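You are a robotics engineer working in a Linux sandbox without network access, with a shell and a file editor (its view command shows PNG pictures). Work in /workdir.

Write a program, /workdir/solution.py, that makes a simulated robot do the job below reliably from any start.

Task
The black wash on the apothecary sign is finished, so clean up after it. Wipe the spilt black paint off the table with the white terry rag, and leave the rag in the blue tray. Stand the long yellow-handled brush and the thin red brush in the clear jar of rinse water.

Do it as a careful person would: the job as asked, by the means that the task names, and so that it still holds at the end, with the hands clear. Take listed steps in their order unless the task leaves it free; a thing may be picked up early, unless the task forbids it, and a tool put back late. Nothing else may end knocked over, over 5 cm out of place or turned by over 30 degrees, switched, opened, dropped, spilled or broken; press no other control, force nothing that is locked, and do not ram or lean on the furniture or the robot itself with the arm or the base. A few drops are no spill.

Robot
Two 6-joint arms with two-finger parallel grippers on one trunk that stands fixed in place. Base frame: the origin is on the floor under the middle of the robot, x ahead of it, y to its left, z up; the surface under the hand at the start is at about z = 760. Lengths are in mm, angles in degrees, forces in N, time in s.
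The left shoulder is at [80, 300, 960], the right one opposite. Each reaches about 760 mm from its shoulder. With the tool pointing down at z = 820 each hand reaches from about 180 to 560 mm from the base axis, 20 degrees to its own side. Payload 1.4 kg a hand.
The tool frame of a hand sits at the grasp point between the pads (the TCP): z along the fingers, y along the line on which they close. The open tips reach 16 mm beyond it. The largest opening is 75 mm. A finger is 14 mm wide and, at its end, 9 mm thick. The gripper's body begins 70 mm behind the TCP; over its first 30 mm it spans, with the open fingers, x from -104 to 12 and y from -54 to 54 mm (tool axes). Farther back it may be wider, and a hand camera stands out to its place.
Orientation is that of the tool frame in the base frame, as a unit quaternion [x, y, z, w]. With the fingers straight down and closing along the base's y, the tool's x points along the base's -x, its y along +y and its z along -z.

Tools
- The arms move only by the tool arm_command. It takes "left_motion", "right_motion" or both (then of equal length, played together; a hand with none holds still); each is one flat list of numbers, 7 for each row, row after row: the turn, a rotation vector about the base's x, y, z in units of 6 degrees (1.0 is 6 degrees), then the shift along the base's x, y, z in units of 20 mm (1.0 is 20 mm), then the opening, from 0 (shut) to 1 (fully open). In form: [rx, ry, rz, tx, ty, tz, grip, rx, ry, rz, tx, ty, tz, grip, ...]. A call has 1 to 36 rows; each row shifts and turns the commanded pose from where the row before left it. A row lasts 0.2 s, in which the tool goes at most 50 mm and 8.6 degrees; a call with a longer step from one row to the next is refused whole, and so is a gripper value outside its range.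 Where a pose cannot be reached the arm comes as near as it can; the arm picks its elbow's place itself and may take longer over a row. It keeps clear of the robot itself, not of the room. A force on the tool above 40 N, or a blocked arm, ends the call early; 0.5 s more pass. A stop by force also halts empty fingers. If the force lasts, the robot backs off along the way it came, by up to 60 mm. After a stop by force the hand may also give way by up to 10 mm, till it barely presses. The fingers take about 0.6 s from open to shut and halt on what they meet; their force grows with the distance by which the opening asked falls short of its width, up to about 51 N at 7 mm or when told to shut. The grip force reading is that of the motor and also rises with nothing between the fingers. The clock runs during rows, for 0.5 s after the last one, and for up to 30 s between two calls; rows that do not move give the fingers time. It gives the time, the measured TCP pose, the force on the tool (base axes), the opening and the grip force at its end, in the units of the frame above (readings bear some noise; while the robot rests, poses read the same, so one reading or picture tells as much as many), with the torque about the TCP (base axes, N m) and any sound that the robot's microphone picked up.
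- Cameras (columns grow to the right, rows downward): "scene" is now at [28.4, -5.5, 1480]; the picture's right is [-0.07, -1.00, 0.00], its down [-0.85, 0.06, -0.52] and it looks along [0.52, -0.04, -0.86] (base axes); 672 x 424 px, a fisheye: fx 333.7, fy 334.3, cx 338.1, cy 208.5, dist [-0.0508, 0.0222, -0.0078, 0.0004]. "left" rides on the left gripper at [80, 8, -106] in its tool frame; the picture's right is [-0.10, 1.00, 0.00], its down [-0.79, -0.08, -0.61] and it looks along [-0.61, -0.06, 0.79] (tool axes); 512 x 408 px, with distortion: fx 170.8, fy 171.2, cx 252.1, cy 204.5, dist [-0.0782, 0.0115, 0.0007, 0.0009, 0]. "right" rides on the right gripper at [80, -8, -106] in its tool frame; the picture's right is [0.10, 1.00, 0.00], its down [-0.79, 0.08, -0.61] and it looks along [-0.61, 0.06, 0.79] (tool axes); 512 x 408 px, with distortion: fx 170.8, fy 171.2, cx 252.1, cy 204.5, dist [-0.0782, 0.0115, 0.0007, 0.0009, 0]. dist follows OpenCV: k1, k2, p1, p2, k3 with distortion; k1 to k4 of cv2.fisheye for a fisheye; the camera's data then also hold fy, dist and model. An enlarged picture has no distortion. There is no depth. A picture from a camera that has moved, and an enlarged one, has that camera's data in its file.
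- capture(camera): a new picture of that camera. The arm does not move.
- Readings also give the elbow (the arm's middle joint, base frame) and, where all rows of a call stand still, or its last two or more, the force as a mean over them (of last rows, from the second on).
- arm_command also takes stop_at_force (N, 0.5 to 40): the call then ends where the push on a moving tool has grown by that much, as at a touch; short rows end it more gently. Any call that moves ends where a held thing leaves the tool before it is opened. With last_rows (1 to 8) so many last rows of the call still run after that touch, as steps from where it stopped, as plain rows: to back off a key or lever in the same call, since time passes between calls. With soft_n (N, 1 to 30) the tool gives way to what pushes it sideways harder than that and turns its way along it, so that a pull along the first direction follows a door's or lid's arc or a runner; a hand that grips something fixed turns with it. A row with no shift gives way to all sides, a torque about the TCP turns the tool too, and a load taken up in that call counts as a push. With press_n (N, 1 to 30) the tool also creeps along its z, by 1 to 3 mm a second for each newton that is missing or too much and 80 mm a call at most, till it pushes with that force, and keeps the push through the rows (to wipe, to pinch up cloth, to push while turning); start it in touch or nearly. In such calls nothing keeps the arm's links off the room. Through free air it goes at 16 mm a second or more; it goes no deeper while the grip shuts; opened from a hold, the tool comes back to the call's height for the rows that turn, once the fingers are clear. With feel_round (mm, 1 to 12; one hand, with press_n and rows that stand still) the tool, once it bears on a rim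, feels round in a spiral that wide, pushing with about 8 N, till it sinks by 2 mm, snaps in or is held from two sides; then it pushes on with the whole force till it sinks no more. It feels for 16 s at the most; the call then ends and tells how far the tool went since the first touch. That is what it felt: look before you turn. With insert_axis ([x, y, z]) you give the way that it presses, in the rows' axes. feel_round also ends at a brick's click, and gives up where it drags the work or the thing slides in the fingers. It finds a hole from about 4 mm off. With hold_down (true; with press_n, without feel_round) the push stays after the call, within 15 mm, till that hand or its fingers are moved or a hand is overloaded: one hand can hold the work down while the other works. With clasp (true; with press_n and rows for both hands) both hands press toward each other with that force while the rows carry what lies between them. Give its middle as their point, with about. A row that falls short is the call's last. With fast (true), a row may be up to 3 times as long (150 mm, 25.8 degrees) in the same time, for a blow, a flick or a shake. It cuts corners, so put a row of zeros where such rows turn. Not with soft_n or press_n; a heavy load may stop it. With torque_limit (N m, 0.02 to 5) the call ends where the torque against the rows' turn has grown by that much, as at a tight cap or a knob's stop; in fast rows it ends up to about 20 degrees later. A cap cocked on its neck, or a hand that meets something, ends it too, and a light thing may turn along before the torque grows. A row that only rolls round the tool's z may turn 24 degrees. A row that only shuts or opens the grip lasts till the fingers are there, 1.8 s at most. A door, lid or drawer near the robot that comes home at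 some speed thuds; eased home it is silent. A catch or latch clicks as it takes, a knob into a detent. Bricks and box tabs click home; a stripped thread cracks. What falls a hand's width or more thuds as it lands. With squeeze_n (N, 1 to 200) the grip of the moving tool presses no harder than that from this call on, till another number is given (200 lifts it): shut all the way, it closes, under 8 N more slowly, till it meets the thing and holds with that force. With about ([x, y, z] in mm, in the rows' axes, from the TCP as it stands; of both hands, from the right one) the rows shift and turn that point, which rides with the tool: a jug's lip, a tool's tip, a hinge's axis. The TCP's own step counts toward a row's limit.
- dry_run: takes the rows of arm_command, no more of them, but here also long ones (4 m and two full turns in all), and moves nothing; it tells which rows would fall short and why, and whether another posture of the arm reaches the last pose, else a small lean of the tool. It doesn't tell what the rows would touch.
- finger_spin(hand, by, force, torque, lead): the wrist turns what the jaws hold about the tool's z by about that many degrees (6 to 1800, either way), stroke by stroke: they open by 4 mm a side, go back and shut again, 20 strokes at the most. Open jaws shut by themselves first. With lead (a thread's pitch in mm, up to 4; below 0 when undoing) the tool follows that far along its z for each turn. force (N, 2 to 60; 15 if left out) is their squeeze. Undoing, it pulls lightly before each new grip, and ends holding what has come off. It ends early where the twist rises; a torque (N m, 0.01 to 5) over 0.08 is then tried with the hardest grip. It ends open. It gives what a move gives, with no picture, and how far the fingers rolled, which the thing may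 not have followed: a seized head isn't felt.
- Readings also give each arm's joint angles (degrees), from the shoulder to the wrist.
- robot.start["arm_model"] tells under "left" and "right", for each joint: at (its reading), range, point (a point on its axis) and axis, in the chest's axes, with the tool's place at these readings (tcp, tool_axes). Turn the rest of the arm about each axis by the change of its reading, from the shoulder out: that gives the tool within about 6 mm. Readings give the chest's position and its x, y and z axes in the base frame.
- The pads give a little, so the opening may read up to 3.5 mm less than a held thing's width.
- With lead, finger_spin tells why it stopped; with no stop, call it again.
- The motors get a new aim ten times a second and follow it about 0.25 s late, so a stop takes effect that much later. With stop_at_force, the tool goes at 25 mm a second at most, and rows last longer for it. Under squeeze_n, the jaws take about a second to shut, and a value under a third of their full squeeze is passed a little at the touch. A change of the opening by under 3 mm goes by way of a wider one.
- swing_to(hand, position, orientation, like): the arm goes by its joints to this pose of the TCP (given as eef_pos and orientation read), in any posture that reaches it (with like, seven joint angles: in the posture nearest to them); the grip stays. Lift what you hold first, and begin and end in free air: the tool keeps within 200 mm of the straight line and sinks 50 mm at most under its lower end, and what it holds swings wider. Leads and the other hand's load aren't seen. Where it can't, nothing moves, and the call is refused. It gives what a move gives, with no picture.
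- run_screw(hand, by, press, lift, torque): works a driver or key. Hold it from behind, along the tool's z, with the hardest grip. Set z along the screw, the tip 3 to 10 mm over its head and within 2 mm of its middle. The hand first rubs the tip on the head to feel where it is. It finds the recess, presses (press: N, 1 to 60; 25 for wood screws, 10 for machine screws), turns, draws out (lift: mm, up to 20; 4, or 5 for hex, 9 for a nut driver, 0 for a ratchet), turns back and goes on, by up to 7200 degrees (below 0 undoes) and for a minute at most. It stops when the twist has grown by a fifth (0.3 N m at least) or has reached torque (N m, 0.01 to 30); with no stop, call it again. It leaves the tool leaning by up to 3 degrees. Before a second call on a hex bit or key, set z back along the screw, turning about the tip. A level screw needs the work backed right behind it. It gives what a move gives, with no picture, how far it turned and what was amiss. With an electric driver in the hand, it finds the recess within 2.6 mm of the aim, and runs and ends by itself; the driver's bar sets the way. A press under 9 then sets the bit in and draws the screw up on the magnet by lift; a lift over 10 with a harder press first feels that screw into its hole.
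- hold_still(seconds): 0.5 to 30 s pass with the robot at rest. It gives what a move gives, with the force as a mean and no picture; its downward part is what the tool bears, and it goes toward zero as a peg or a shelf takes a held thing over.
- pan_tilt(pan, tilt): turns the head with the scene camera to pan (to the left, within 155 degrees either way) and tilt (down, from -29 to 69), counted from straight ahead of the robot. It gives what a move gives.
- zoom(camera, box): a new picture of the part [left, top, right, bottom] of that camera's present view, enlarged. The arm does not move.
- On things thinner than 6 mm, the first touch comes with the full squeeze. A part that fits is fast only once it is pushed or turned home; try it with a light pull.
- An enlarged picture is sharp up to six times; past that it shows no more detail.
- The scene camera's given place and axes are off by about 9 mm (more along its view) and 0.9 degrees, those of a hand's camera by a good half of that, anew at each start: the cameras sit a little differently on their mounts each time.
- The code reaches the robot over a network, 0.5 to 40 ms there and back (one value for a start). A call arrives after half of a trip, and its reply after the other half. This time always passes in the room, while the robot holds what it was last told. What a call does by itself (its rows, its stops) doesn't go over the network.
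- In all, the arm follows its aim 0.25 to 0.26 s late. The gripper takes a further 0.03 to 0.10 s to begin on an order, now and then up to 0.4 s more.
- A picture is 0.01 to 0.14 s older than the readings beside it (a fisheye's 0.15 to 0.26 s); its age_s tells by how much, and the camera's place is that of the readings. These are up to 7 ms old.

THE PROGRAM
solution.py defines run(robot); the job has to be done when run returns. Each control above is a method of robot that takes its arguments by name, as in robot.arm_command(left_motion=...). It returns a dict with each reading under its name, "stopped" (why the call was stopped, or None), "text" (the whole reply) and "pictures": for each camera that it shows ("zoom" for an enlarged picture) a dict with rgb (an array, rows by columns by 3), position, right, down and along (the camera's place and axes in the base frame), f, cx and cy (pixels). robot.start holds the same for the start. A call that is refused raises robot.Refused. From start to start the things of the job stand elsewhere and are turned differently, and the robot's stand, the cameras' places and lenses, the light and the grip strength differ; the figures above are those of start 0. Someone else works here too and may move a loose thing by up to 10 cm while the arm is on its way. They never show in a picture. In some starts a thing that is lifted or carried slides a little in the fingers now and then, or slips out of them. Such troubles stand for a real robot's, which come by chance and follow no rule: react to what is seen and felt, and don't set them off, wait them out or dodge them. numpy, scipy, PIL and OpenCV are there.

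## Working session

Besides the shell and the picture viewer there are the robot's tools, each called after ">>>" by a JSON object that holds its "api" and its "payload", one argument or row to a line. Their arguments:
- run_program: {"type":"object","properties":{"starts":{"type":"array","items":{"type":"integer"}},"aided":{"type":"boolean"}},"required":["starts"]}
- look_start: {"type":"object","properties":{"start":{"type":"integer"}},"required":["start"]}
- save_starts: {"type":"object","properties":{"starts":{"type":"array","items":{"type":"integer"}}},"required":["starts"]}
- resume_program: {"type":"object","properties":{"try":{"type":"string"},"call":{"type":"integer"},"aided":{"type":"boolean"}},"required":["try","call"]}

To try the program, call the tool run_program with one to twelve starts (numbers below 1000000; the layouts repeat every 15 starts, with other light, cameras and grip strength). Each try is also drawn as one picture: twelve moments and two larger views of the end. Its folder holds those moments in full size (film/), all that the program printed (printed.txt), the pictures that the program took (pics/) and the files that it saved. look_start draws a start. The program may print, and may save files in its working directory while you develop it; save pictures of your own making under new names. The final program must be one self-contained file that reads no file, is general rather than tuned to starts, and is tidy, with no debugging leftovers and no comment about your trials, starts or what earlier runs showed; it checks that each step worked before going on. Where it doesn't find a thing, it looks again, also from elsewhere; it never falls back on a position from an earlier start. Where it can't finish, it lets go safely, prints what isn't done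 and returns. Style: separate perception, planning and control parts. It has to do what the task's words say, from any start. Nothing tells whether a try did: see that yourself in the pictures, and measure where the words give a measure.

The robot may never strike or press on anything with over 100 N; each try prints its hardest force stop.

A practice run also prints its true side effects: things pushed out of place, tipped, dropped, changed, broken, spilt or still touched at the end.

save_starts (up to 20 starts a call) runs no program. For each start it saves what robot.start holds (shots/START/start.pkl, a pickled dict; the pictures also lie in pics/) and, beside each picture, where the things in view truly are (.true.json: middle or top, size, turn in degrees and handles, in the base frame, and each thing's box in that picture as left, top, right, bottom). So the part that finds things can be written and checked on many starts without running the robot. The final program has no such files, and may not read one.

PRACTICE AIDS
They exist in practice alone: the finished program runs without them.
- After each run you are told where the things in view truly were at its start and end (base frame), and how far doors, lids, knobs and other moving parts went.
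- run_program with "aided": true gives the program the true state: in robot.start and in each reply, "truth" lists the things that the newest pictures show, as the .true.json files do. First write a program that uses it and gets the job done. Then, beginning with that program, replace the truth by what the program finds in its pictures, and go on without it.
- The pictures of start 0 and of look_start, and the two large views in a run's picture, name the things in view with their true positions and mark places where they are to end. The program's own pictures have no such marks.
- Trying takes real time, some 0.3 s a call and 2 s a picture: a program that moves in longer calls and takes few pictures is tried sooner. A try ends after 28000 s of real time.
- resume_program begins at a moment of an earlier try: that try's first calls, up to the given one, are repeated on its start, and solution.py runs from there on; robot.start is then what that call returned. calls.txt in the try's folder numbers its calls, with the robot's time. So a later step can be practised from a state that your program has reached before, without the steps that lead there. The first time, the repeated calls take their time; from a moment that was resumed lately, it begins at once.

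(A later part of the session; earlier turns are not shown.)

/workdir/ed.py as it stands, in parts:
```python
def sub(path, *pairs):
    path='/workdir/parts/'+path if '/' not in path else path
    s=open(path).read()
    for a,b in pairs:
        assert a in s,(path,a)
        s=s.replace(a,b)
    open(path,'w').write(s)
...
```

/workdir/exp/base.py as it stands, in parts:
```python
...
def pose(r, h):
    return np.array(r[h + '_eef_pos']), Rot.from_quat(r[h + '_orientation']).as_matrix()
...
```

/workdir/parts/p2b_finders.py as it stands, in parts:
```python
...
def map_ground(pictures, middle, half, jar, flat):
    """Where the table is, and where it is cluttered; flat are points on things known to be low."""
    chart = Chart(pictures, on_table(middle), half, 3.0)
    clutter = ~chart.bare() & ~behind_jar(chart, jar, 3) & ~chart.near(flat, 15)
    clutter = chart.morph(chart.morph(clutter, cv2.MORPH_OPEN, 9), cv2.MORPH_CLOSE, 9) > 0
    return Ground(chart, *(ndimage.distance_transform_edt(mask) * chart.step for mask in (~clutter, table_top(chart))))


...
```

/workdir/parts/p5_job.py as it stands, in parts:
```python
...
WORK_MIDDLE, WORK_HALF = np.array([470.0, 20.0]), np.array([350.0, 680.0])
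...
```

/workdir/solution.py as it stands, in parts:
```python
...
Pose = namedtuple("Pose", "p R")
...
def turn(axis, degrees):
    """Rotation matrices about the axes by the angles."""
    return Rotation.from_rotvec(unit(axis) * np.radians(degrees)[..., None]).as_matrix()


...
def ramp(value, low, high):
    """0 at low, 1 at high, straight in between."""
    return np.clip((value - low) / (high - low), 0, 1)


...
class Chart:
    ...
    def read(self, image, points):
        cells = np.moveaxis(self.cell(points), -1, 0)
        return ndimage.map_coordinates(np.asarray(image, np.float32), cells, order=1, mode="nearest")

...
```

```bash
cd /workdir && sed -n 1,420p solution.py
```

```text
"""Clean up after the black wash: wipe the spill with the rag, leave the rag in the tray,
and stand both brushes, bristles down, in the jar of rinse water.

The parts are geometry, perception, planning, control and the job that ties them together.
Lengths are in mm and angles in degrees, in the robot's base frame.
"""
from collections import Counter, namedtuple
from contextlib import suppress
from dataclasses import dataclass
from functools import partial
from itertools import product

import cv2
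import numpy as np
from scipy import ndimage
from scipy.optimize import least_squares
from scipy.spatial.transform import Rotation

# ======================================================================================
# Geometry: the things of the job, the arms' kinematics and the robot's shape
# ======================================================================================

TABLE_Z = 760.0
UP = np.array([0.0, 0.0, 1.0])

JAR_RADIUS, JAR_RIM_RADIUS, JAR_HEIGHT, JAR_FLOOR = 53.0, 47.0, 130.0, 5.0
TRAY_HALF, TRAY_HEIGHT = np.array([90.0, 60.0]), 25.0

HANDS = ("left", "right")
SIDE = {"left": 1.0, "right": -1.0}
UPPER_ARM, FOREARM, FOREARM_BEND = 264.0, 252.24, 13.76
SHOULDER_OFFSET, WRIST_LINK, TOOL_LENGTH, TOOL_OFFSET = 20.0, 74.0, 166.3, 44.0
FINGER_TIP, FULL_OPENING = 16.0, 75.0
# Base, shoulder, elbow, wrist pitch, wrist yaw and roll; clear of the stretched and the folded-over poses.
JOINT_LOW = np.array([-140.0, -60.0, 20.0, -86.0, -80.0, -116.0])
JOINT_HIGH = np.array([140.0, 110.0, 168.0, 86.0, 80.0, 116.0])

Pose = namedtuple("Pose", "p R")


def unit(v):
    v = np.asarray(v, float)
    return v / np.maximum(np.linalg.norm(v, axis=-1, keepdims=True), 1e-12)


def dot(a, b):
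    return np.sum(a * b, axis=-1)


def heading(degrees):
    """The level unit vector at that azimuth."""
    a = np.radians(degrees)
    return np.stack([np.cos(a), np.sin(a), np.zeros_like(a)], -1)


def azimuth(v):
    return np.degrees(np.arctan2(v[..., 1], v[..., 0]))


def turn(axis, degrees):
    """Rotation matrices about the axes by the angles."""
    return Rotation.from_rotvec(unit(axis) * np.radians(degrees)[..., None]).as_matrix()


def rotation_vector(R):
    return np.degrees(Rotation.from_matrix(R).as_rotvec())


def apply(R, v):
    return np.einsum("...ij,...j->...i", R, v)


def on_table(xy, height=0.0):
    return np.array([xy[0], xy[1], TABLE_Z + height])


def shifted(pose, shift):
    return Pose(pose.p + shift, pose.R)


def combinations(*choices):
    """One array for each list of choices, which together run through all their combinations."""
    return [np.array(column, float) for column in zip(*product(*choices))]


def segment_distance(points, a, b):
    along = np.clip(dot(points - a, b - a) / max(dot(b - a, b - a), 1e-9), 0, 1)
    return np.linalg.norm(points - a - along[..., None] * (b - a), axis=-1)


def arm_base(hand):
    return np.array([60.0, 300.0 * SIDE[hand], 960.0])


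def arm_chain(hand, q):
    """The tool's pose, the joints' places from shoulder to wrist, and the wrist's yaw axis."""
    q = np.asarray(q, float)
    out, across = heading(q[..., 0]), heading(q[..., 0] + 90)

    def in_plane(degrees):
        a = np.radians(degrees)[..., None]
        return out * np.sin(a) + UP * np.cos(a)

    shoulder = arm_base(hand) + SHOULDER_OFFSET * out
    elbow = shoulder + UPPER_ARM * in_plane(q[..., 1])
    pitch = elbow + FOREARM * in_plane(q[..., 1] + q[..., 2] - FOREARM_BEND)
    link = in_plane(q[..., 1:4].sum(-1))
    wrist = pitch + WRIST_LINK * link
    yaw, roll = np.radians(q[..., 4:5]), np.radians(q[..., 5:6])
    z = link * np.cos(yaw) + across * np.sin(yaw)
    y0 = across * np.cos(yaw) - link * np.sin(yaw)
    x0 = np.cross(y0, z)
    x = x0 * np.cos(roll) + y0 * np.sin(roll)
    pose = Pose(wrist + TOOL_LENGTH * z + TOOL_OFFSET * x, np.stack([x, np.cross(z, x), z], -1))
    return pose, (shoulder, elbow, pitch, wrist), x0


def forward(hand, q):
    return arm_chain(hand, q)[0]


def inverse(hand, pose, stretch=False):
    """Joint angles for the poses; NaN where out of reach, unless the arm is to stretch toward them."""
    x, z = pose.R[..., 0], pose.R[..., 2]
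    wrist = pose.p - TOOL_LENGTH * z - TOOL_OFFSET * x - arm_base(hand)
    base = azimuth(wrist)
    out, across = heading(base), heading(base + 90)
    yaw = np.arcsin(np.clip(dot(z, across), -1, 1))
    total = np.arctan2(dot(z, out), z[..., 2] + 0 * base) % (2 * np.pi)
    link = out * np.sin(total)[..., None] + UP * np.cos(total)[..., None]
    y0 = across * np.cos(yaw)[..., None] - link * np.sin(yaw)[..., None]
    roll = np.arctan2(dot(x, y0), dot(x, np.cross(y0, z)))
    a = dot(wrist, out) - SHOULDER_OFFSET - WRIST_LINK * np.sin(total)
    b = wrist[..., 2] - WRIST_LINK * np.cos(total)
    c = (a * a + b * b - UPPER_ARM ** 2 - FOREARM ** 2) / (2 * UPPER_ARM * FOREARM)
    bend = np.arccos(np.clip(c, -1, 1))
    if not stretch:
        bend = np.where(np.abs(c) <= 1, bend, np.nan)
    shoulder = np.arctan2(a, b) - np.arctan2(FOREARM * np.sin(bend), UPPER_ARM + FOREARM * np.cos(bend))
    elbow = bend + np.radians(FOREARM_BEND)
    return np.degrees(np.stack([np.radians(base), shoulder, elbow, total - shoulder - elbow, yaw, roll], -1))


def joint_margin(q):
    """Degrees left to the nearest joint limit; far below zero where out of reach."""
    return np.nan_to_num(np.minimum(q - JOINT_LOW, JOINT_HIGH - q), nan=-99.0).min(-1)


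FINGER_BALLS = 11


def hand_balls(hand, opening):
    """Balls (x, y, z, radius) in the tool frame that cover the hand; the fingers and their gap come first."""
    half = opening / 2
    finger = [(0, half + 3, 9, 7), (-7, half + 4, -6, 13), (-13, half + 5, -27, 20), (-42, half + 5, -40, 22)]
    gap = [(0, y, 9, 7) for y in (-half / 2, 0, half / 2)]
    body = [(x, y, -72, 25) for x in (-10, -48, -84) for y in (-32, 32)]
    camera = [(80, 8 * SIDE[hand], -113, 20), (48, 8 * SIDE[hand], -118, 11), (22, 8 * SIDE[hand], -118, 11)]
    motor = [(-44, 0, -115, 33), (-44, 0, -166, 42)]
    fingers = [(x, side * y, z, r) for x, y, z, r in finger for side in (1, -1)]
    return np.array(fingers + gap + body + camera + motor, float)


def place_balls(pose, balls):
    return pose.p[..., None, :] + np.einsum("...ij,kj->...ki", pose.R, balls[:, :3]), balls[:, 3]


def arm_balls(hand, q, opening, load=None):
    """Centres and radii of balls that cover the hand, the arm and, last, the load (tool-frame balls)."""
    pose, (shoulder, elbow, pitch, wrist), yaw_axis = arm_chain(hand, q)
    links = [(wrist - 62 * yaw_axis, 42.0), (0.5 * (wrist + pitch) - 40 * yaw_axis, 40.0)]
    links += [(pitch + t * (elbow - pitch), 46.0 + 14 * t) for t in np.linspace(0, 1, 7)]
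    links += [(elbow + t * (shoulder - elbow), 52.0) for t in np.linspace(0.2, 1, 5)]
    parts = [place_balls(pose, hand_balls(hand, opening)),
             (np.stack([centre for centre, _ in links], -2), np.array([radius for _, radius in links]))]
    if load is not None:
        parts.append(place_balls(pose, load))
    return np.concatenate([c for c, _ in parts], -2), np.concatenate([r for _, r in parts])


# ======================================================================================
# Perception: pictures, and flat charts of them, in colours relative to the bare table
# ======================================================================================

def ramp(value, low, high):
    """0 at low, 1 at high, straight in between."""
    return np.clip((value - low) / (high - low), 0, 1)


def blur(image, sigma):
    return cv2.GaussianBlur(np.asarray(image, np.float32), (0, 0), sigma)


def disc(radius):
    n = 2 * int(round(radius)) + 1
    return cv2.getStructuringElement(cv2.MORPH_ELLIPSE, (n, n))


class Camera:
    """A camera's place and lens."""

    def __init__(self, data, offset):
        self.eye = np.array(data["position"], float) + offset
        self.axes = np.array([data["right"], data["down"], data["along"]], float)
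        self.focal = np.array([data["f"], data.get("fy", data["f"])], float)
        self.centre = np.array([data["cx"], data["cy"]], float)
        self.fisheye = data.get("model") == "fisheye"
        self.dist = np.array(data.get("dist", np.zeros(5)), float)
        self.size = np.array(data["rgb"].shape[1::-1])

    def depth(self, points):
        return (points - self.eye) @ self.axes[2]

    def project(self, points):
        local = (points - self.eye) @ self.axes.T
        xy = local[..., :2] / np.maximum(local[..., 2:], 1e-3)
        r2 = np.maximum(dot(xy, xy), 1e-12)[..., None]
        if self.fisheye:
            angle = np.arctan(np.sqrt(r2))
            xy = xy * angle * np.polyval(np.r_[self.dist[::-1], 1], angle ** 2) / np.sqrt(r2)
        elif self.dist.any():
            k1, k2, p1, p2, k3 = self.dist
            r2, (x, y) = np.minimum(r2, 9.0), np.moveaxis(np.clip(xy, -3, 3), -1, 0)
            skew = np.stack([2 * p1 * x * y + 2 * p2 * x * x, 2 * p2 * x * y + 2 * p1 * y * y], -1) + r2 * [p2, p1]
            xy = xy * np.polyval([k3, k2, k1, 1], r2) + skew
        return np.clip(xy * self.focal + self.centre, -5000, 5000)


class Picture(Camera):
    """A picture as shade, redness and blueness against the bare table (all logarithmic).

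    seen is False where the robot hides the view; hide() and hide_balls() mark such parts.
    """

    def __init__(self, data, offset=0.0):
        super().__init__(data, offset)
        self.rgb = data["rgb"]
        self.seen = np.ones(self.rgb.shape[:2], np.uint8)
        self.colour = None

    def hide(self, corners, border):
        outline = cv2.convexHull(self.project(corners).astype(np.int32))
        cv2.fillConvexPoly(self.seen, outline, 0)
        cv2.polylines(self.seen, [outline], True, 0, 2 * border)

    def hide_balls(self, centres, radii):
        for centre, radius in zip(centres, radii):
            if self.depth(centre) > 2 * radius:
                side = unit(np.cross(centre - self.eye, self.axes[1]))
                ring = heading(np.arange(0, 360, 30.0))[:, :2] @ [side, np.cross(side, unit(centre - self.eye))]
                self.hide(centre + radius * ring, 1)

    def table_colour(self):
        """The bare table's colour at each pixel: a smooth surface through the plain, cool grey parts."""
        height, width = self.seen.shape
        small = cv2.resize(self.rgb, (width // 6, height // 6), interpolation=cv2.INTER_AREA)
        log = np.log(small.astype(np.float32) + 4)
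        rough = cv2.morphologyEx(log[..., 1], cv2.MORPH_GRADIENT, disc(1))
        seen = cv2.resize(self.seen, log.shape[1::-1], interpolation=cv2.INTER_NEAREST) > 0
        red, blue = log[..., 0] - log[..., 1], log[..., 2] - log[..., 1]
        plain = seen & (rough < 0.06) & (small[..., 1] > 60) & (small[..., 1] < 250) & (np.abs(red + 0.04) < 0.14)
        plain &= (blue - red > -0.05) & (blue - red < 0.4)
        if plain.sum() < 40:
            return np.full(self.rgb.shape, 150.0, np.float32)
        v, u = np.meshgrid(*[np.linspace(-1, 1, n) for n in plain.shape], indexing="ij")
        terms = np.stack([np.ones_like(u), u, v, u * u, u * v, v * v, u ** 3, u * u * v, u * v * v, v ** 3], -1)
        stiffness = np.diag([0, 2, 2, 3, 3, 3, 6, 6, 6, 6]) * 1e-3
        A, values = terms[plain], log[plain]
        weights = np.zeros((A.shape[1], 3))
        weights[0] = np.median(values, axis=0)
        for tolerance in (3.0, 2.0, 1.5, 1.0, 1.0, 1.0):
            off = values - A @ weights
            miss = (off[:, 1] / 0.07) ** 2 + ((off[:, 2] - off[:, 0]) / 0.025) ** 2
            w = 1 / (1 + miss / tolerance ** 2) ** 2
            w /= w.sum()
            weights = np.linalg.solve(A.T @ (A * w[:, None]) + stiffness, A.T @ (values * w[:, None]))
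        return np.exp(cv2.resize((terms @ weights).astype(np.float32), (width, height))) - 4

    def relative_colour(self):
        if self.colour is None:
            log = np.log((self.rgb.astype(np.float32) / self.table_colour() + 0.1) / 1.1)
            self.colour = np.stack([log.mean(-1), log[..., 0] - log[..., 1], log[..., 2] - log[..., 1]], -1)
        return self.colour

    def sample(self, points):
        """Colour and visibility on a grid of points in space."""
        uv = self.project(points).astype(np.float32)
        colour = cv2.remap(self.relative_colour(), uv, None, cv2.INTER_LINEAR, borderMode=cv2.BORDER_REPLICATE)
        return colour, (cv2.remap(self.seen, uv, None, cv2.INTER_NEAREST) > 0) & (self.depth(points) > 1)


class Chart:
    """What the pictures show of a rectangle in space; rows run along the first axis, columns along the second."""

    def __init__(self, pictures, middle, half, step, axes=((1, 0, 0), (0, 1, 0))):
        self.pictures, self.step, self.axes = pictures, step, np.array(axes, float)
        half = np.broadcast_to(np.asarray(half, float), 2)
        self.corner = np.asarray(middle, float) - half @ self.axes
        self.points = self.place(np.moveaxis(np.indices((2 * half / step).astype(int) + 1), 0, -1))
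        colour, self.seen = np.zeros(self.points.shape, np.float32), np.zeros(self.points.shape[:2], bool)
        for picture in pictures:
            values, seen = picture.sample(self.points)
            colour[seen & ~self.seen] = values[seen & ~self.seen]
            self.seen |= seen
        self.shade, self.red, self.blue = (np.ascontiguousarray(colour[..., i]) for i in range(3))
        self.warmth = self.red - self.blue

    def place(self, cells):
        return self.corner + (np.asarray(cells) * self.step) @ self.axes

    def cell(self, points):
        return (points - self.corner) @ self.axes.T / self.step

    def read(self, image, points):
        cells = np.moveaxis(self.cell(points), -1, 0)
        return ndimage.map_coordinates(np.asarray(image, np.float32), cells, order=1, mode="nearest")

    def near(self, points, mm):
        marked = np.zeros(self.seen.shape, bool)
        cells = np.round(self.cell(np.reshape(points, (-1, 3)))).astype(int)
        marked[tuple(cells[((cells >= 0) & (cells < marked.shape)).all(1)].T)] = True
        return marked.any() & (ndimage.distance_transform_edt(~marked) * self.step <= mm)

    def smooth(self, image, mm):
        return blur(image, mm / self.step)

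    def morph(self, image, operation, mm):
        return cv2.morphologyEx(np.asarray(image, np.float32), operation, disc(mm / self.step))

    def patches(self, mask, least_area):
        """The mask's connected parts that cover at least so many square millimetres."""
        labels, count = ndimage.label(mask)
        areas = np.bincount(labels.ravel(), minlength=count + 1) * self.step ** 2
        return [labels == i for i in range(1, count + 1) if areas[i] >= least_area]

    def bare(self):
        """Where the table shows, lit or in soft shadow."""
        shade, warmth, red = (self.smooth(c, 1.5) for c in (self.shade, self.warmth, self.red))
        return self.seen & (shade > -0.42) & (shade < 0.2) & (np.abs(warmth) < 0.085) & (np.abs(red) < 0.07)


# ======================================================================================
# Perception: finding the things of the job
# ======================================================================================

Tray = namedtuple("Tray", "middle axis")
Patch = namedtuple("Patch", "middle axis points")
# tip is the end of the bristles, and pointing the way from the handle toward it.
Stick = namedtuple("Stick", "tip pointing scale match")
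# room is the distance to the nearest clutter, and inland that to the table's edge.
Ground = namedtuple("Ground", "chart room inland")

# The jar's rim, neck and ribs: heights, radius, the play that the camera's own error calls for, and weight.
JAR_RINGS = [((129,), JAR_RIM_RADIUS, 1, 2), ((118,), JAR_RIM_RADIUS, 1, 1),
             ((68, 82, 96), JAR_RADIUS, 5, 1), ((14, 27, 40, 54), JAR_RADIUS, 9, 1)]
JAR_SCALES = np.arange(0.95, 1.055, 0.01)


def yellow_paint(chart):
    return ramp(chart.red, 0.04, 0.14) * ramp(-chart.blue, 0.1, 0.3) * ramp(chart.red, 0.5, 0.36)


def red_paint(chart):
    return ramp(chart.red + 0.8 * np.minimum(chart.blue, 0), 0.12, 0.4)


def red_paint_or_bristles(chart):
    return ramp(chart.red, 0.08, 0.35) * ramp(chart.red + 0.8 * np.minimum(chart.blue, 0), -0.05, 0.05)


@dataclass(eq=False)
class Brush:
    name: str
    length: float
    lying_height: float
    bands: list  # the coloured stretches: from and to in mm from the tip, and their widths there
    handle: callable  # how much a colour is that of the handle
    marks: callable  # how much it is that of any band
    holds: tuple  # distances from the tip at which to hold it, the best first
    tilts: tuple  # how far the fingers may tip toward the bristles
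    side_tilt: float  # how far they may tip across the brush
    drops: tuple  # heights over the jar's floor at which to let go
    release: float  # the opening that lets it go there

    def __str__(self):
        return self.name


YELLOW_BRUSH = Brush("yellow brush", 330.0, 7.0, [(78, 161, 13, 12), (186, 300, 11.5, 7)], yellow_paint, yellow_paint,
                     (175, 160, 195, 215, 135), (-36, -24, -12, 0, 12, 24, 36), 16.0, (4, 16), 34.0)
RED_BRUSH = Brush("red brush", 180.0, 3.0, [(1, 15, 6, 6), (49, 180, 6, 6)], red_paint, red_paint_or_bristles,
                  (145, 130, 100), (-30, -20, -10, 0, 10, 20, 30), 10.0, (12, 24), 19.0)
BRUSHES = (YELLOW_BRUSH, RED_BRUSH)


def brush_points(brush, stick):
    """Points along the brush, from its tip to the end of its handle."""
    return stick.tip - np.arange(0, brush.length + 1, 15.0)[:, None] * stick.pointing


def in_tool_frame(stick, pose):
    return stick._replace(tip=(stick.tip - pose.p) @ pose.R, pointing=stick.pointing @ pose.R)


def in_base_frame(held, pose):
    return held._replace(tip=pose.p + pose.R @ held.tip, pointing=pose.R @ held.pointing)


def as_patch(chart, mask):
    points = chart.points[mask]
    middle = points.mean(0)
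    return Patch(middle, np.linalg.svd(points - middle, full_matrices=False)[2][0], points)


def table_top(chart):
    """The part of the chart that the table covers, with all that lies on it; things may cut the bare part in two."""
    parts = chart.patches(chart.morph(chart.bare(), cv2.MORPH_OPEN, 6) > 0, 2000)
    top = np.zeros(chart.seen.shape, np.uint8)
    if parts:
        bare = np.any([part for part in parts if part.sum() > 0.06 * max(map(np.sum, parts))], axis=0)
```

```bash
cd /workdir && for a in "p2b_finders.py 270" "p3_planning.py 58" "p4_control.py 110" "p5_job.py 81"; do set -- $a; echo "== $1"; sed -n "$(($2-2)),$(($2+2))p" parts/$1; done
cat > unused.py <<'E'
import ast, collections, re
src=open('solution.py').read(); t=ast.parse(src)
loads=collections.Counter()
for n in ast.walk(t):
    if isinstance(n,ast.Name) and isinstance(n.ctx,ast.Load): loads[n.id]+=1
    if isinstance(n,ast.Attribute) and isinstance(n.ctx,ast.Load): loads[n.attr]+=1
for n in t.body:
    if isinstance(n,(ast.Import,ast.ImportFrom)):
        for a in n.names:
            if not loads[a.asname or a.name]: print('import',a.name)
    if isinstance(n,ast.Assign):
        for x in ast.walk(n):
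            if isinstance(x,ast.Name) and isinstance(x.ctx,ast.Store) and not loads[x.id]: print('global',x.id,x.lineno)
for n in ast.walk(t):
    if isinstance(n,(ast.FunctionDef,ast.ClassDef)) and not loads[n.name] and not n.name.startswith('__'): print('def',n.name,n.lineno)
    if isinstance(n,ast.Attribute) and isinstance(n.ctx,ast.Store) and not loads[n.attr]: print('attr',n.attr,n.lineno)
    if isinstance(n,ast.FunctionDef):
        l={x.id for x in ast.walk(n) if isinstance(x,ast.Name) and isinstance(x.ctx,ast.Load)}
        for x in ast.walk(n):
            if isinstance(x,ast.Name) and isinstance(x.ctx,ast.Store) and x.id not in l and x.id!='_': print('local',n.name,x.id,x.lineno)
        for a in n.args.args+n.args.kwonlyargs:
            if a.arg not in l and a.arg!='self': print('arg',n.name,a.arg,n.lineno)
# undefined names
import builtins
defined=set(dir(builtins))
for n in ast.walk(t):
    if isinstance(n,ast.Name) and isinstance(n.ctx,ast.Store): defined.add(n.id)
    if isinstance(n,(ast.FunctionDef,ast.ClassDef)): defined.add(n.name)
    if isinstance(n,ast.arg): defined.add(n.arg)
    if isinstance(n,ast.alias): defined.add(n.asname or n.name)
    if isinstance(n,ast.ExceptHandler) and n.name: defined.add(n.name)
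for n in ast.walk(t):
    if isinstance(n,ast.Name) and n.id not in defined: print('undefined',n.id,n.lineno)
E
python unused.py
```

```text
== p2b_finders.py
        near = (from_tip > -40) & (from_tip < brush.length + 50)
        match = expected @ width / np.sqrt((expected ** 2).sum(1) * (near @ width ** 2) + 1e-6)
        match *= ramp((expected > 1).sum(1), 15, 45) * ramp(expected @ width / ((expected ** 2).sum(1) + 1e-6), 0.1, 0.3)
        match -= 0.02 * abs(scale - 1)
        if match.max() > best.match:
== p3_planning.py
    def set_jar(self, jar):
        """The brushes that stand in the jar go with it."""
        self.standing = {brush: stick._replace(tip=stick.tip + jar - self.jar) for brush, stick in self.standing.items()}
        self.jar = jar

== p4_control.py
        """The aim that makes up for how far the hand is from the target."""
        twist = rotation_vector(target.R @ self.pose.R.T)
        return Pose(self.aim.p + gain * (target.p - self.pose.p), turn(twist, gain * np.linalg.norm(twist)) @ self.aim.R)

    def reach(self, target, mm=15.0):
== p5_job.py
        self.take_stock(pictures)
        flat = [brush_points(*item) for item in table.lying.items()] + [p.points for p in (table.spill, table.rag) if p]
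        table.ground = map_ground(pictures, WORK_MIDDLE, WORK_HALF, table.jar, np.concatenate(flat + [np.zeros((0, 3))]))
        self.first_ground = self.first_ground or table.ground

local fit_jar score 489
local fit_jar score 491
def run 1742
```

```bash
cd /workdir && cat parts/p5_job.py | sed -n 1,330p
```

```text
# ======================================================================================
# The job: keeping track of the table
# ======================================================================================

WORK_MIDDLE, WORK_HALF = np.array([470.0, 20.0]), np.array([350.0, 680.0])
HEAD_TURNS = [(0.0, 58.0), (16.0, 48.0), (-16.0, 52.0)]
SURE_MATCH = 0.925


class Lookout:
    """Keeps what is known of the table up to date."""

    def __init__(self, robot, arms, table):
        self.arms, self.table, self.eyes = arms, table, Eyes(robot, arms)
        self.reference = self.first_ground = self.rag_left_at = None
        self.lifted, self.alarms, self.glimpses, self.calibrated_within = [], {}, {}, np.inf
        self.eyes.turn_head(*HEAD_TURNS[0])

    def step_aside(self, arm, places, radius):
        """Move an arm that holds something out of the view of these places."""
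        sight = np.concatenate([place + radius * heading(np.arange(0, 360, 60.0)) for place in places])
        arm.travel(self.table, plan_wait(self.table, arm.hand, arm.joints, arm.width, arm.load, sight))

    def clear_view(self):
        table = self.table
        for arm in self.arms:
            if arm.held is not None:
                places = [table.jar, table.tray.middle if table.tray and arm.held == "rag" else None]
                self.step_aside(arm, [on_table(WORK_MIDDLE) if p is None else p for p in places], 80)
            else:
                arm.park(table)

    def locate_jar(self, pictures):
        """Find the jar and the brushes that stand in it; nothing changes where it isn't seen."""
        for guess in jar_guesses(pictures, WORK_MIDDLE, WORK_HALF):
            view = self.eyes.close_up([guess, guess + JAR_HEIGHT * UP], 40)
            jar = fit_jar(view, guess)
            if jar is not None:
                self.table.set_jar(jar)
                self.look_into_jar(view, BRUSHES)
                return

    def look_into_jar(self, picture, brushes):
        for brush in brushes:
            if brush in self.lifted and all(arm.held is not brush for arm in self.arms):
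                if stick := find_standing_brush(picture, brush, self.table.jar):
                    self.table.standing[brush] = stick

    def take_stock(self, pictures):
        """Find in the pictures whatever isn't known yet."""
        table, area, held = self.table, (pictures, WORK_MIDDLE, WORK_HALF), [arm.held for arm in self.arms]
        unknown = [brush for brush in BRUSHES if not table.knows(brush) and brush not in held]
        if table.jar is None:
            self.locate_jar(pictures)
        else:
            for picture in pictures:
                self.look_into_jar(picture, unknown)
        table.tray = table.tray or find_tray(*area)
        table.spill = table.spill or find_spill(*area, table.jar)
        if table.rag is None and "rag" not in held:
            table.rag = table.tray and find_rag_at_tray(pictures, table.tray, table.jar)
            table.rag = table.rag or find_rag(*area, table.jar, self.rag_left_at, self.first_ground)
        for brush in unknown:
            lying, standing = find_lying_brush(*area, brush, table.jar), table.standing.get(brush)
            if lying and lying.match > max(standing.match + 0.02 if standing else 0, SURE_MATCH):
                table.lying[brush] = lying
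                table.standing.pop(brush, None)
            elif lying:
                self.glimpses.setdefault(brush, lying)

    def survey(self):
        """Look over the whole table afresh."""
        table = self.table
        self.clear_view()
        table.forget()
        self.glimpses.clear()
        pictures = self.eyes.table_views()
        self.reference, table.eye = self.eyes.view, self.eyes.view.eye
        self.take_stock(pictures)
        flat = [brush_points(*item) for item in table.lying.items()] + [p.points for p in (table.spill, table.rag) if p]
        table.ground = map_ground(pictures, WORK_MIDDLE, WORK_HALF, table.jar, np.concatenate(flat + [np.zeros((0, 3))]))
        self.first_ground = self.first_ground or table.ground

    def other_views(self):
        """Pictures of the table with the head turned, and then from the free hands."""
        for head_turn in HEAD_TURNS[1:]:
            self.eyes.turn_head(*head_turn)
            yield self.eyes.table_views()
        for arm in self.arms:
            for q in plan_lookouts(self.table, arm.hand) if all(a.held is None for a in self.arms) else ():
                arm.travel(self.table, q)
                pictures = [self.eyes.hand_view(arm)]
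                arm.park(self.table)
                yield pictures

    def require(self, *things):
        """Make sure that the things are known: look from elsewhere, and at last settle for a doubtful glimpse."""
        table = self.table
        if all(map(table.knows, things)):
            return
        try:
            for pictures in self.other_views():
                self.take_stock(pictures)
                if all(map(table.knows, things)):
                    return
        finally:
            self.eyes.turn_head(*HEAD_TURNS[0])
            self.reference = self.eyes.overview()
        for thing in (thing for thing in things if not table.knows(thing)):
            if thing not in self.glimpses:
                raise NotFound(f"the {thing} isn't to be seen")
            table.lying[thing] = self.glimpses[thing]

    def expect_unmoved(self, *things):
        """Compare with the last survey; an alarm isn't raised twice over a thing that proved to be in its place."""
        view = self.eyes.overview()
        for thing in filter(self.table.knows, things):
            points = outline(self.table, thing)
            proved = np.linalg.norm(points.mean(0) - self.alarms.get(thing, np.inf)) < 5
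            if not proved and has_moved(self.reference, view, points):
                self.alarms[thing] = points.mean(0)
                raise Setback(f"the {thing} has moved")

    def calibrate(self, place, offset):
        """Correct the head camera by how far off a hand found this place; the place nearest the jar counts."""
        distance, change = np.linalg.norm(place - self.table.jar), 0.8 * offset
        if distance < self.calibrated_within:
            self.calibrated_within = distance + 25
            self.eyes.offset += change
            self.reference.eye += change
            self.table.set_jar(self.table.jar + change)

    def look_at_hold(self, arm):
        points = np.r_[brush_points(arm.held, in_base_frame(arm.in_hand, arm.pose)), [self.table.jar]]
        return find_carried_brush(self.eyes.close_up(points, 30, loads=False), arm.held, arm.in_hand, arm.pose)

    def look_at_spill(self, arm):
        spill = self.table.spill
        self.step_aside(arm, [spill.middle], 55)
        return find_residue(self.eyes.close_up(spill.points, 35), spill)


# ======================================================================================
# The job: its steps
# ======================================================================================

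TRIES_PER_STEP, MOST_ROUNDS, CLOSING_ROUNDS = 7, 36, 4

Step = namedtuple("Step", "words thing is_done do")


class Job:
    def __init__(self, robot):
        self.robot, self.table = robot, Table()
        self.arms = {hand: Arm(robot, hand) for hand in HANDS}
        self.lookout = Lookout(robot, list(self.arms.values()), self.table)
        self.wiped, self.wipings, self.missed_pinches, self.stowings = False, 0, 0, 0
        self.residue = self.last_hover = None
        self.steps = [Step("wipe the spilt paint off the table", "rag", lambda: self.wiped, self.wipe),
                      Step("leave the rag in the tray", "rag", self.is_stowed, self.stow_rag)]
        self.steps += [Step(f"stand the {brush} in the jar", brush, partial(self.is_standing, brush),
                            partial(self.put_in_jar, brush)) for brush in BRUSHES]

    def is_stowed(self):
        """The oftener the rag has been set in the tray, the less neatly it need lie there."""
        leeway = 5.0 * max(self.stowings - 1, 0)
        return self.busy_arm("rag") is None and is_in_tray(self.table.rag, self.table.tray, leeway)

    def is_standing(self, brush):
        return brush in self.table.standing

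    def busy_arm(self, thing=None):
        return next((arm for arm in self.arms.values() if arm.held is not None and thing in (None, arm.held)), None)

    def work(self):
        """Take the first unfinished step, over and over, till each is done or has had its tries."""
        tries, in_doubt, put_down = Counter(), True, False
        for rounds_left in range(MOST_ROUNDS, 0, -1):
            try:
                if in_doubt:
                    self.recover()
                if in_doubt or self.busy_arm() is None:
                    self.lookout.survey()
                in_doubt, arm = False, self.busy_arm()
                steps = [step for step in self.steps if not step.is_done() and tries[step.words] < TRIES_PER_STEP]
                step = steps[0] if steps and rounds_left > CLOSING_ROUNDS else None
                if arm is not None and (put_down or step is None or step.thing != arm.held):
                    self.lay_down(arm)
                elif step is None:
                    return
                else:
                    tries[step.words] += 1
                    step.do()
                put_down = False
            except (Setback, self.robot.Refused) as trouble:
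                print(f"Looking again: {trouble}")
                in_doubt, put_down = True, isinstance(trouble, NotFound)

    def recover(self):
        """Back out into free air, and see where the jar is before going any farther."""
        if self.last_hover is not None:
            self.table.mishaps.append(self.last_hover)
            self.last_hover = None
        for arm in self.arms.values():
            if arm.last_held == "rag":
                self.lookout.rag_left_at, arm.last_held = arm.pose.p, arm.held
            arm.back_out()
        self.lookout.locate_jar(self.lookout.eyes.table_views())

    def approach(self, move, opening=None):
        if not np.isfinite(move.cost):
            raise NotFound("no hand can get there")
        arm = self.arms[move.hand]
        if opening is not None:
            arm.opening = opening
        self.last_hover = (move.hand, inverse(move.hand, move.hover))
        arm.travel(self.table, self.last_hover[1])
        arm.way_out = move.hover
        return arm

    def lay_down(self, arm, move=None):
        """Lay what the hand holds on the bare table."""
        if arm.held == "rag":
            self.lookout.require("spill")
            move = plan_wipe(self.table, arm.hand)
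            self.lookout.rag_left_at = self.table.spill.middle
        elif move is None:
            move = plan_lay(self.table, arm.hand, arm.held, arm.in_hand, resting_places(self.table, arm.held))
        self.approach(move)
        self.lookout.expect_unmoved("jar", "tray")
        arm.glide(shifted(move.pose, 25 * UP), mm=10.0)
        arm.touch_down(move.pose)
        arm.let_go(BRUSH_OPENING)
        arm.back_out()

    def empty_hands(self):
        """Whatever couldn't be laid down anywhere else is set down right below the hand."""
        while (arm := self.busy_arm()) is not None:
            centres, radii = arm_balls(arm.hand, arm.joints, arm.width, arm.load)
            arm.way_out = arm.aim
            with suppress(Setback, self.robot.Refused):
                arm.lower(shifted(arm.pose, np.max(TABLE_Z + radii - centres[:, 2]) * UP), 0)
            with suppress(Setback, self.robot.Refused):
                arm.let_go(RAG_RELEASE)
                arm.back_out()

    # ---------------------------------------------------------------- the rag

    def aligned_with_tray(self, arm, move):
        """The move, shifted by as much as the hand's camera and the head's disagree on the tray's place."""
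        seen = find_tray_below(self.lookout.eyes.hand_view(arm), self.table.tray)
        if seen is not None:
            move = displaced(move, seen.middle - self.table.tray.middle)
            arm.way_out = move.hover
            arm.glide(move.hover)
        return move

    def take_rag(self):
        self.lookout.require("rag")
        move = min((plan_pinch(self.table, hand) for hand in HANDS), key=lambda option: option.cost)
        arm = self.approach(move, RAG_OPENING)
        self.lookout.expect_unmoved("rag", "jar")
        arm.in_hand = rag_in_hand(self.table.rag, move.pose)
        firmness = 1 + self.missed_pinches
        if self.table.tray_gap(self.table.rag.middle, 0) < 70:
            # Fingers that press on the tray would drag it along as they shut.
            move, firmness = self.aligned_with_tray(arm, move), firmness - 1
        arm.glide(shifted(move.pose, 30 * UP))
        self.missed_pinches += 1
        arm.lower(move.pose, 16 if firmness else -8, patience=1 + firmness)
        arm.grip("rag", 45.0)
        self.missed_pinches, self.table.rag = 0, None
        arm.back_out()
        return arm

    def wipe(self):
        """One round of strokes over what is left of the paint, wider each time, and a look at the result."""
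        self.lookout.require("jar", "spill")
        arm = self.busy_arm("rag") or self.take_rag()
        move = plan_wipe(self.table, arm.hand)
        self.approach(move)
        self.lookout.expect_unmoved("jar", "tray")
        arm.glide(shifted(move.pose, 30 * UP))
        arm.lower(move.pose, 18, patience=2)
        pressed = Pose(np.r_[move.pose.p[:2], arm.aim.p[2]], arm.aim.R)
        for zigzag in plan_strokes(self.table, self.residue or self.table.spill, self.wipings):
            arm.rub([shifted(pressed, corner) for corner in zigzag])
        arm.glide(pressed)
        self.wipings += 1
        arm.back_out()
        self.residue = self.lookout.look_at_spill(arm)
        self.wiped = self.residue is None

    def stow_rag(self):
        self.lookout.require("jar", "tray")
        if self.is_stowed():
            return
        arm = self.busy_arm("rag") or self.take_rag()
        move = plan_stow(self.table, arm.hand, arm.in_hand)
        self.approach(move)
        self.lookout.expect_unmoved("jar", "tray")
        move = self.aligned_with_tray(arm, move)
        arm.reach(shifted(move.pose, 45 * UP), mm=10.0)
        arm.lower(move.pose, 0)
        arm.let_go(RAG_RELEASE)
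        self.stowings += 1
        self.lookout.rag_left_at = arm.pose.p
        arm.back_out()

    # ---------------------------------------------------------------- the brushes

    def put_in_jar(self, brush):
        arm, relay = self.busy_arm(brush), None
        self.lookout.require("jar", *([brush] if arm is None else []))
        if self.is_standing(brush):
            return
        if arm is None:
            move, relay = plan_brush(self.table, brush, self.table.lying[brush])
            arm = self.take_brush(brush, move)
        if relay is None:
            self.stand_brush(arm)
        else:
            self.lay_down(arm, relay)

    def take_brush(self, brush, move):
        stick = self.table.lying[brush]
        arm = self.approach(move, BRUSH_OPENING)
        self.lookout.expect_unmoved(brush, "jar")
        place = stick.tip + dot(move.pose.p - stick.tip, stick.pointing) * stick.pointing
        seen = find_brush_below(self.lookout.eyes.hand_view(arm), brush, stick, place)
```

```bash
cd /workdir && sed -n 330,460p parts/p5_job.py; sed -n 480,497p solution.py
```

```text
        seen = find_brush_below(self.lookout.eyes.hand_view(arm), brush, stick, place)
        if seen is None:
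            raise Setback(f"the {brush} isn't under the hand")
        swivel = turn(UP, azimuth(seen.pointing) - azimuth(stick.pointing))
        grasp = Pose(seen.tip + swivel @ (move.pose.p - stick.tip), swivel @ move.pose.R)
        self.lookout.calibrate(place, grasp.p - move.pose.p)
        arm.way_out = shifted(backed_off(grasp, 55), 20 * UP)
        arm.glide(shifted(grasp, 35 * UP), shifted(grasp, 20 * UP))
        arm.touch_down(grasp)
        arm.in_hand = in_tool_frame(stick, move.pose)
        arm.grip(brush, 16.0, sink=BRUSH_OPENING / 2 * abs(grasp.R[2, 1]))
        del self.table.lying[brush]
        self.lookout.lifted.append(brush)
        arm.back_out()
        return arm

    def hold_over_jar(self, arm):
        """Bring the brush upright over the jar, see how it is held, and return the Move that stands it inside."""
        brush = arm.held
        move = plan_stand(self.table, arm.hand, brush, arm.in_hand)
        for _ in range(3):
            self.approach(move)
            held = self.lookout.look_at_hold(arm)
            if held is None:
                raise NotFound(f"the {brush} isn't seen in the hand")
            arm.in_hand = held
            move = plan_stand(self.table, arm.hand, brush, held, arm.pose)
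            if move.cost < np.inf and apart(arm.pose, move.hover, 60.0, 20.0) < 1:
                return move
        raise NotFound(f"the {brush} doesn't keep still in the hand")

    def stand_brush(self, arm):
        brush, jar = arm.held, self.table.jar
        move = self.hold_over_jar(arm)
        self.lookout.expect_unmoved("jar")
        arm.way_out = move.hover
        arm.reach(move.hover)
        arm.glide(between(move.hover, move.pose, 0.4), mm=10.0)
        self.lookout.expect_unmoved("jar")
        held = self.lookout.look_at_hold(arm) or arm.in_hand
        if np.linalg.norm((in_base_frame(held, arm.pose).tip - jar)[:2]) > JAR_RIM_RADIUS - 4:
            arm.in_hand = held
            raise Setback(f"the {brush} has missed the jar's mouth")
        arm.reach(between(move.hover, move.pose, 0.8), mm=10.0)
        arm.lower(move.pose, 0)
        arm.let_go(brush.release)
        self.table.standing[brush] = in_base_frame(arm.in_hand, move.pose)
        arm.way_out = plan_withdrawal(arm.aim)
        arm.back_out()


def run(robot):
    job = Job(robot)
    job.work()
    job.empty_hands()
    undone = [step.words for step in job.steps if not step.is_done()]
    print("Not done: " + "; ".join(undone) + "." if undone else "All done.")
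    pixels_per_mm = picture.focal[0] / picture.depth(guess + 0.5 * JAR_HEIGHT * UP)
    tint = 3 * (colour[..., 1] - colour[..., 2]) + 0.6 * colour[..., 0]
    ridges = np.clip(blur(tint, 0.9 * pixels_per_mm) - blur(tint, 2.6 * pixels_per_mm), -0.05, 0.05) * picture.seen
    offsets = (np.moveaxis(np.indices((2 * reach + 121,) * 2), 0, -1) - reach - 60) @ np.eye(3)[:2]
    from_middle = np.linalg.norm(offsets[reach:-reach, reach:-reach], axis=-1)
    scores = np.zeros((len(JAR_SCALES), 2 * reach + 1, 2 * reach + 1))
    for heights, radius, play, weight in JAR_RINGS:
        uv = [picture.project(guess + offsets + h * UP).astype(np.float32) for h in heights]
        plane = np.mean([cv2.remap(ridges, at, None, cv2.INTER_LINEAR) for at in uv], axis=0)
        for score, scale in zip(scores, JAR_SCALES):
            ring = ramp(np.abs(from_middle - scale * radius), 1, 0).astype(np.float32)
            score += weight * ndimage.maximum_filter(cv2.matchTemplate(plane, ring / ring.sum(), cv2.TM_CCORR), play)
    if scores.max() < max(scores.mean() + 6.2 * scores.std(), 0.06):
        return None
    return guess + offsets[60:-60, 60:-60][scores.max(0) == scores.max()][0]


def find_spill(pictures, middle, half, jar):
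```

```bash
cd /workdir && cp -r parts parts_v4 && cat > /tmp/e.py <<'E'
exec(open('ed.py').read())
sub('p2b_finders.py',("""        match *= ramp((expected > 1).sum(1), 15, 45) * ramp(expected @ width / ((expected ** 2).sum(1) + 1e-6), 0.1, 0.3)
""","""        match *= ramp((expected > 1).sum(1), 15, 45)
        match *= ramp(expected @ width / ((expected ** 2).sum(1) + 1e-6), 0.1, 0.3)
"""))
sub('p3_planning.py',("""        self.standing = {brush: stick._replace(tip=stick.tip + jar - self.jar) for brush, stick in self.standing.items()}
""","""        self.standing = {brush: stick._replace(tip=stick.tip + jar - self.jar)
                         for brush, stick in self.standing.items()}
"""))
sub('p4_control.py',("""        return Pose(self.aim.p + gain * (target.p - self.pose.p), turn(twist, gain * np.linalg.norm(twist)) @ self.aim.R)
""","""        return Pose(self.aim.p + gain * (target.p - self.pose.p),
                    turn(twist, gain * np.linalg.norm(twist)) @ self.aim.R)
"""))
sub('p5_job.py',("""        table.ground = map_ground(pictures, WORK_MIDDLE, WORK_HALF, table.jar, np.concatenate(flat + [np.zeros((0, 3))]))
""","""        flat = np.concatenate(flat + [np.zeros((0, 3))])
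        table.ground = map_ground(pictures, WORK_MIDDLE, WORK_HALF, table.jar, flat)
"""))
E
python /tmp/e.py && ./build.sh final && awk 'length>120{print FILENAME": "FNR": "length}' solution.py; diff -r parts parts_v4; python unused.py; grep -n "#" solution.py | grep -v "=====" | cut -c1-160
```

```text
1751 solution.py
diff -r parts/p2b_finders.py parts_v4/p2b_finders.py
270,271c270
<         match *= ramp((expected > 1).sum(1), 15, 45)
<         match *= ramp(expected @ width / ((expected ** 2).sum(1) + 1e-6), 0.1, 0.3)
---
>         match *= ramp((expected > 1).sum(1), 15, 45) * ramp(expected @ width / ((expected ** 2).sum(1) + 1e-6), 0.1, 0.3)
diff -r parts/p3_planning.py parts_v4/p3_planning.py
58,59c58
<         self.standing = {brush: stick._replace(tip=stick.tip + jar - self.jar)
<                          for brush, stick in self.standing.items()}
---
>         self.standing = {brush: stick._replace(tip=stick.tip + jar - self.jar) for brush, stick in self.standing.items()}
diff -r parts/p4_control.py parts_v4/p4_control.py
110,111c110
<         return Pose(self.aim.p + gain * (target.p - self.pose.p),
<                     turn(twist, gain * np.linalg.norm(twist)) @ self.aim.R)
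---
>         return Pose(self.aim.p + gain * (target.p - self.pose.p), turn(twist, gain * np.linalg.norm(twist)) @ self.aim.R)
diff -r parts/p5_job.py parts_v4/p5_job.py
81,82c81
<         flat = np.concatenate(flat + [np.zeros((0, 3))])
<         table.ground = map_ground(pictures, WORK_MIDDLE, WORK_HALF, table.jar, flat)
---
>         table.ground = map_ground(pictures, WORK_MIDDLE, WORK_HALF, table.jar, np.concatenate(flat + [np.zeros((0, 3))]))
local fit_jar score 489
local fit_jar score 491
def run 1746
20:# Geometry: the things of the job, the arms' kinematics and the robot's shape
34:# Base, shoulder, elbow, wrist pitch, wrist yaw and roll; clear of the stretched and the folded-over poses.
182:# Perception: pictures, and flat charts of them, in colours relative to the bare table
343:# Perception: finding the things of the job
348:# tip is the end of the bristles, and pointing the way from the handle toward it.
350:# room is the distance to the nearest clutter, and inland that to the table's edge.
353:# The jar's rim, neck and ribs: heights, radius, the play that the camera's own error calls for, and weight.
376:    bands: list  # the coloured stretches: from and to in mm from the tip, and their widths there
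377:    handle: callable  # how much a colour is that of the handle
378:    marks: callable  # how much it is that of any band
379:    holds: tuple  # distances from the tip at which to hold it, the best first
380:    tilts: tuple  # how far the fingers may tip toward the bristles
381:    side_tilt: float  # how far they may tip across the brush
382:    drops: tuple  # heights over the jar's floor at which to let go
383:    release: float  # the opening that lets it go there
639:# Perception: checking on things whose place is roughly known
672:    # An error in the camera's height scales the brush about the point straight below.
710:    # One view leaves the depth open: a brush most likely pivots about the closing line or hangs higher or lower.
762:# Planning: hand poses and routes that keep clear of what is on the table
769:# What laying a brush down and taking it anew costs over the poses that it needs, and a cost not worth trying.
772:# The hand goes to hover first, and from there in a straight line to pose.
775:# Ways for a brush to lie on the table, and the cost of getting it from there into the jar.
808:        self.mishaps = []  # hands and their joint angles where something went wrong, to be tried otherwise
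1053:        # The elbow is to keep some reach in reserve for what the hand's camera finds.
1077:    # Seen from the side, the hand hides little and any pivoting of the brush shows.
1081:        # The first brush is to lean away from the robot, out of the way of the hand that brings the second.
1149:# Control: moving the arms and taking pictures
1366:# The job: keeping track of the table
1509:# The job: its steps
1612:    # ---------------------------------------------------------------- the rag
1631:            # Fingers that press on the tray would drag it along as they shut.
1675:    # ---------------------------------------------------------------- the brushes
```

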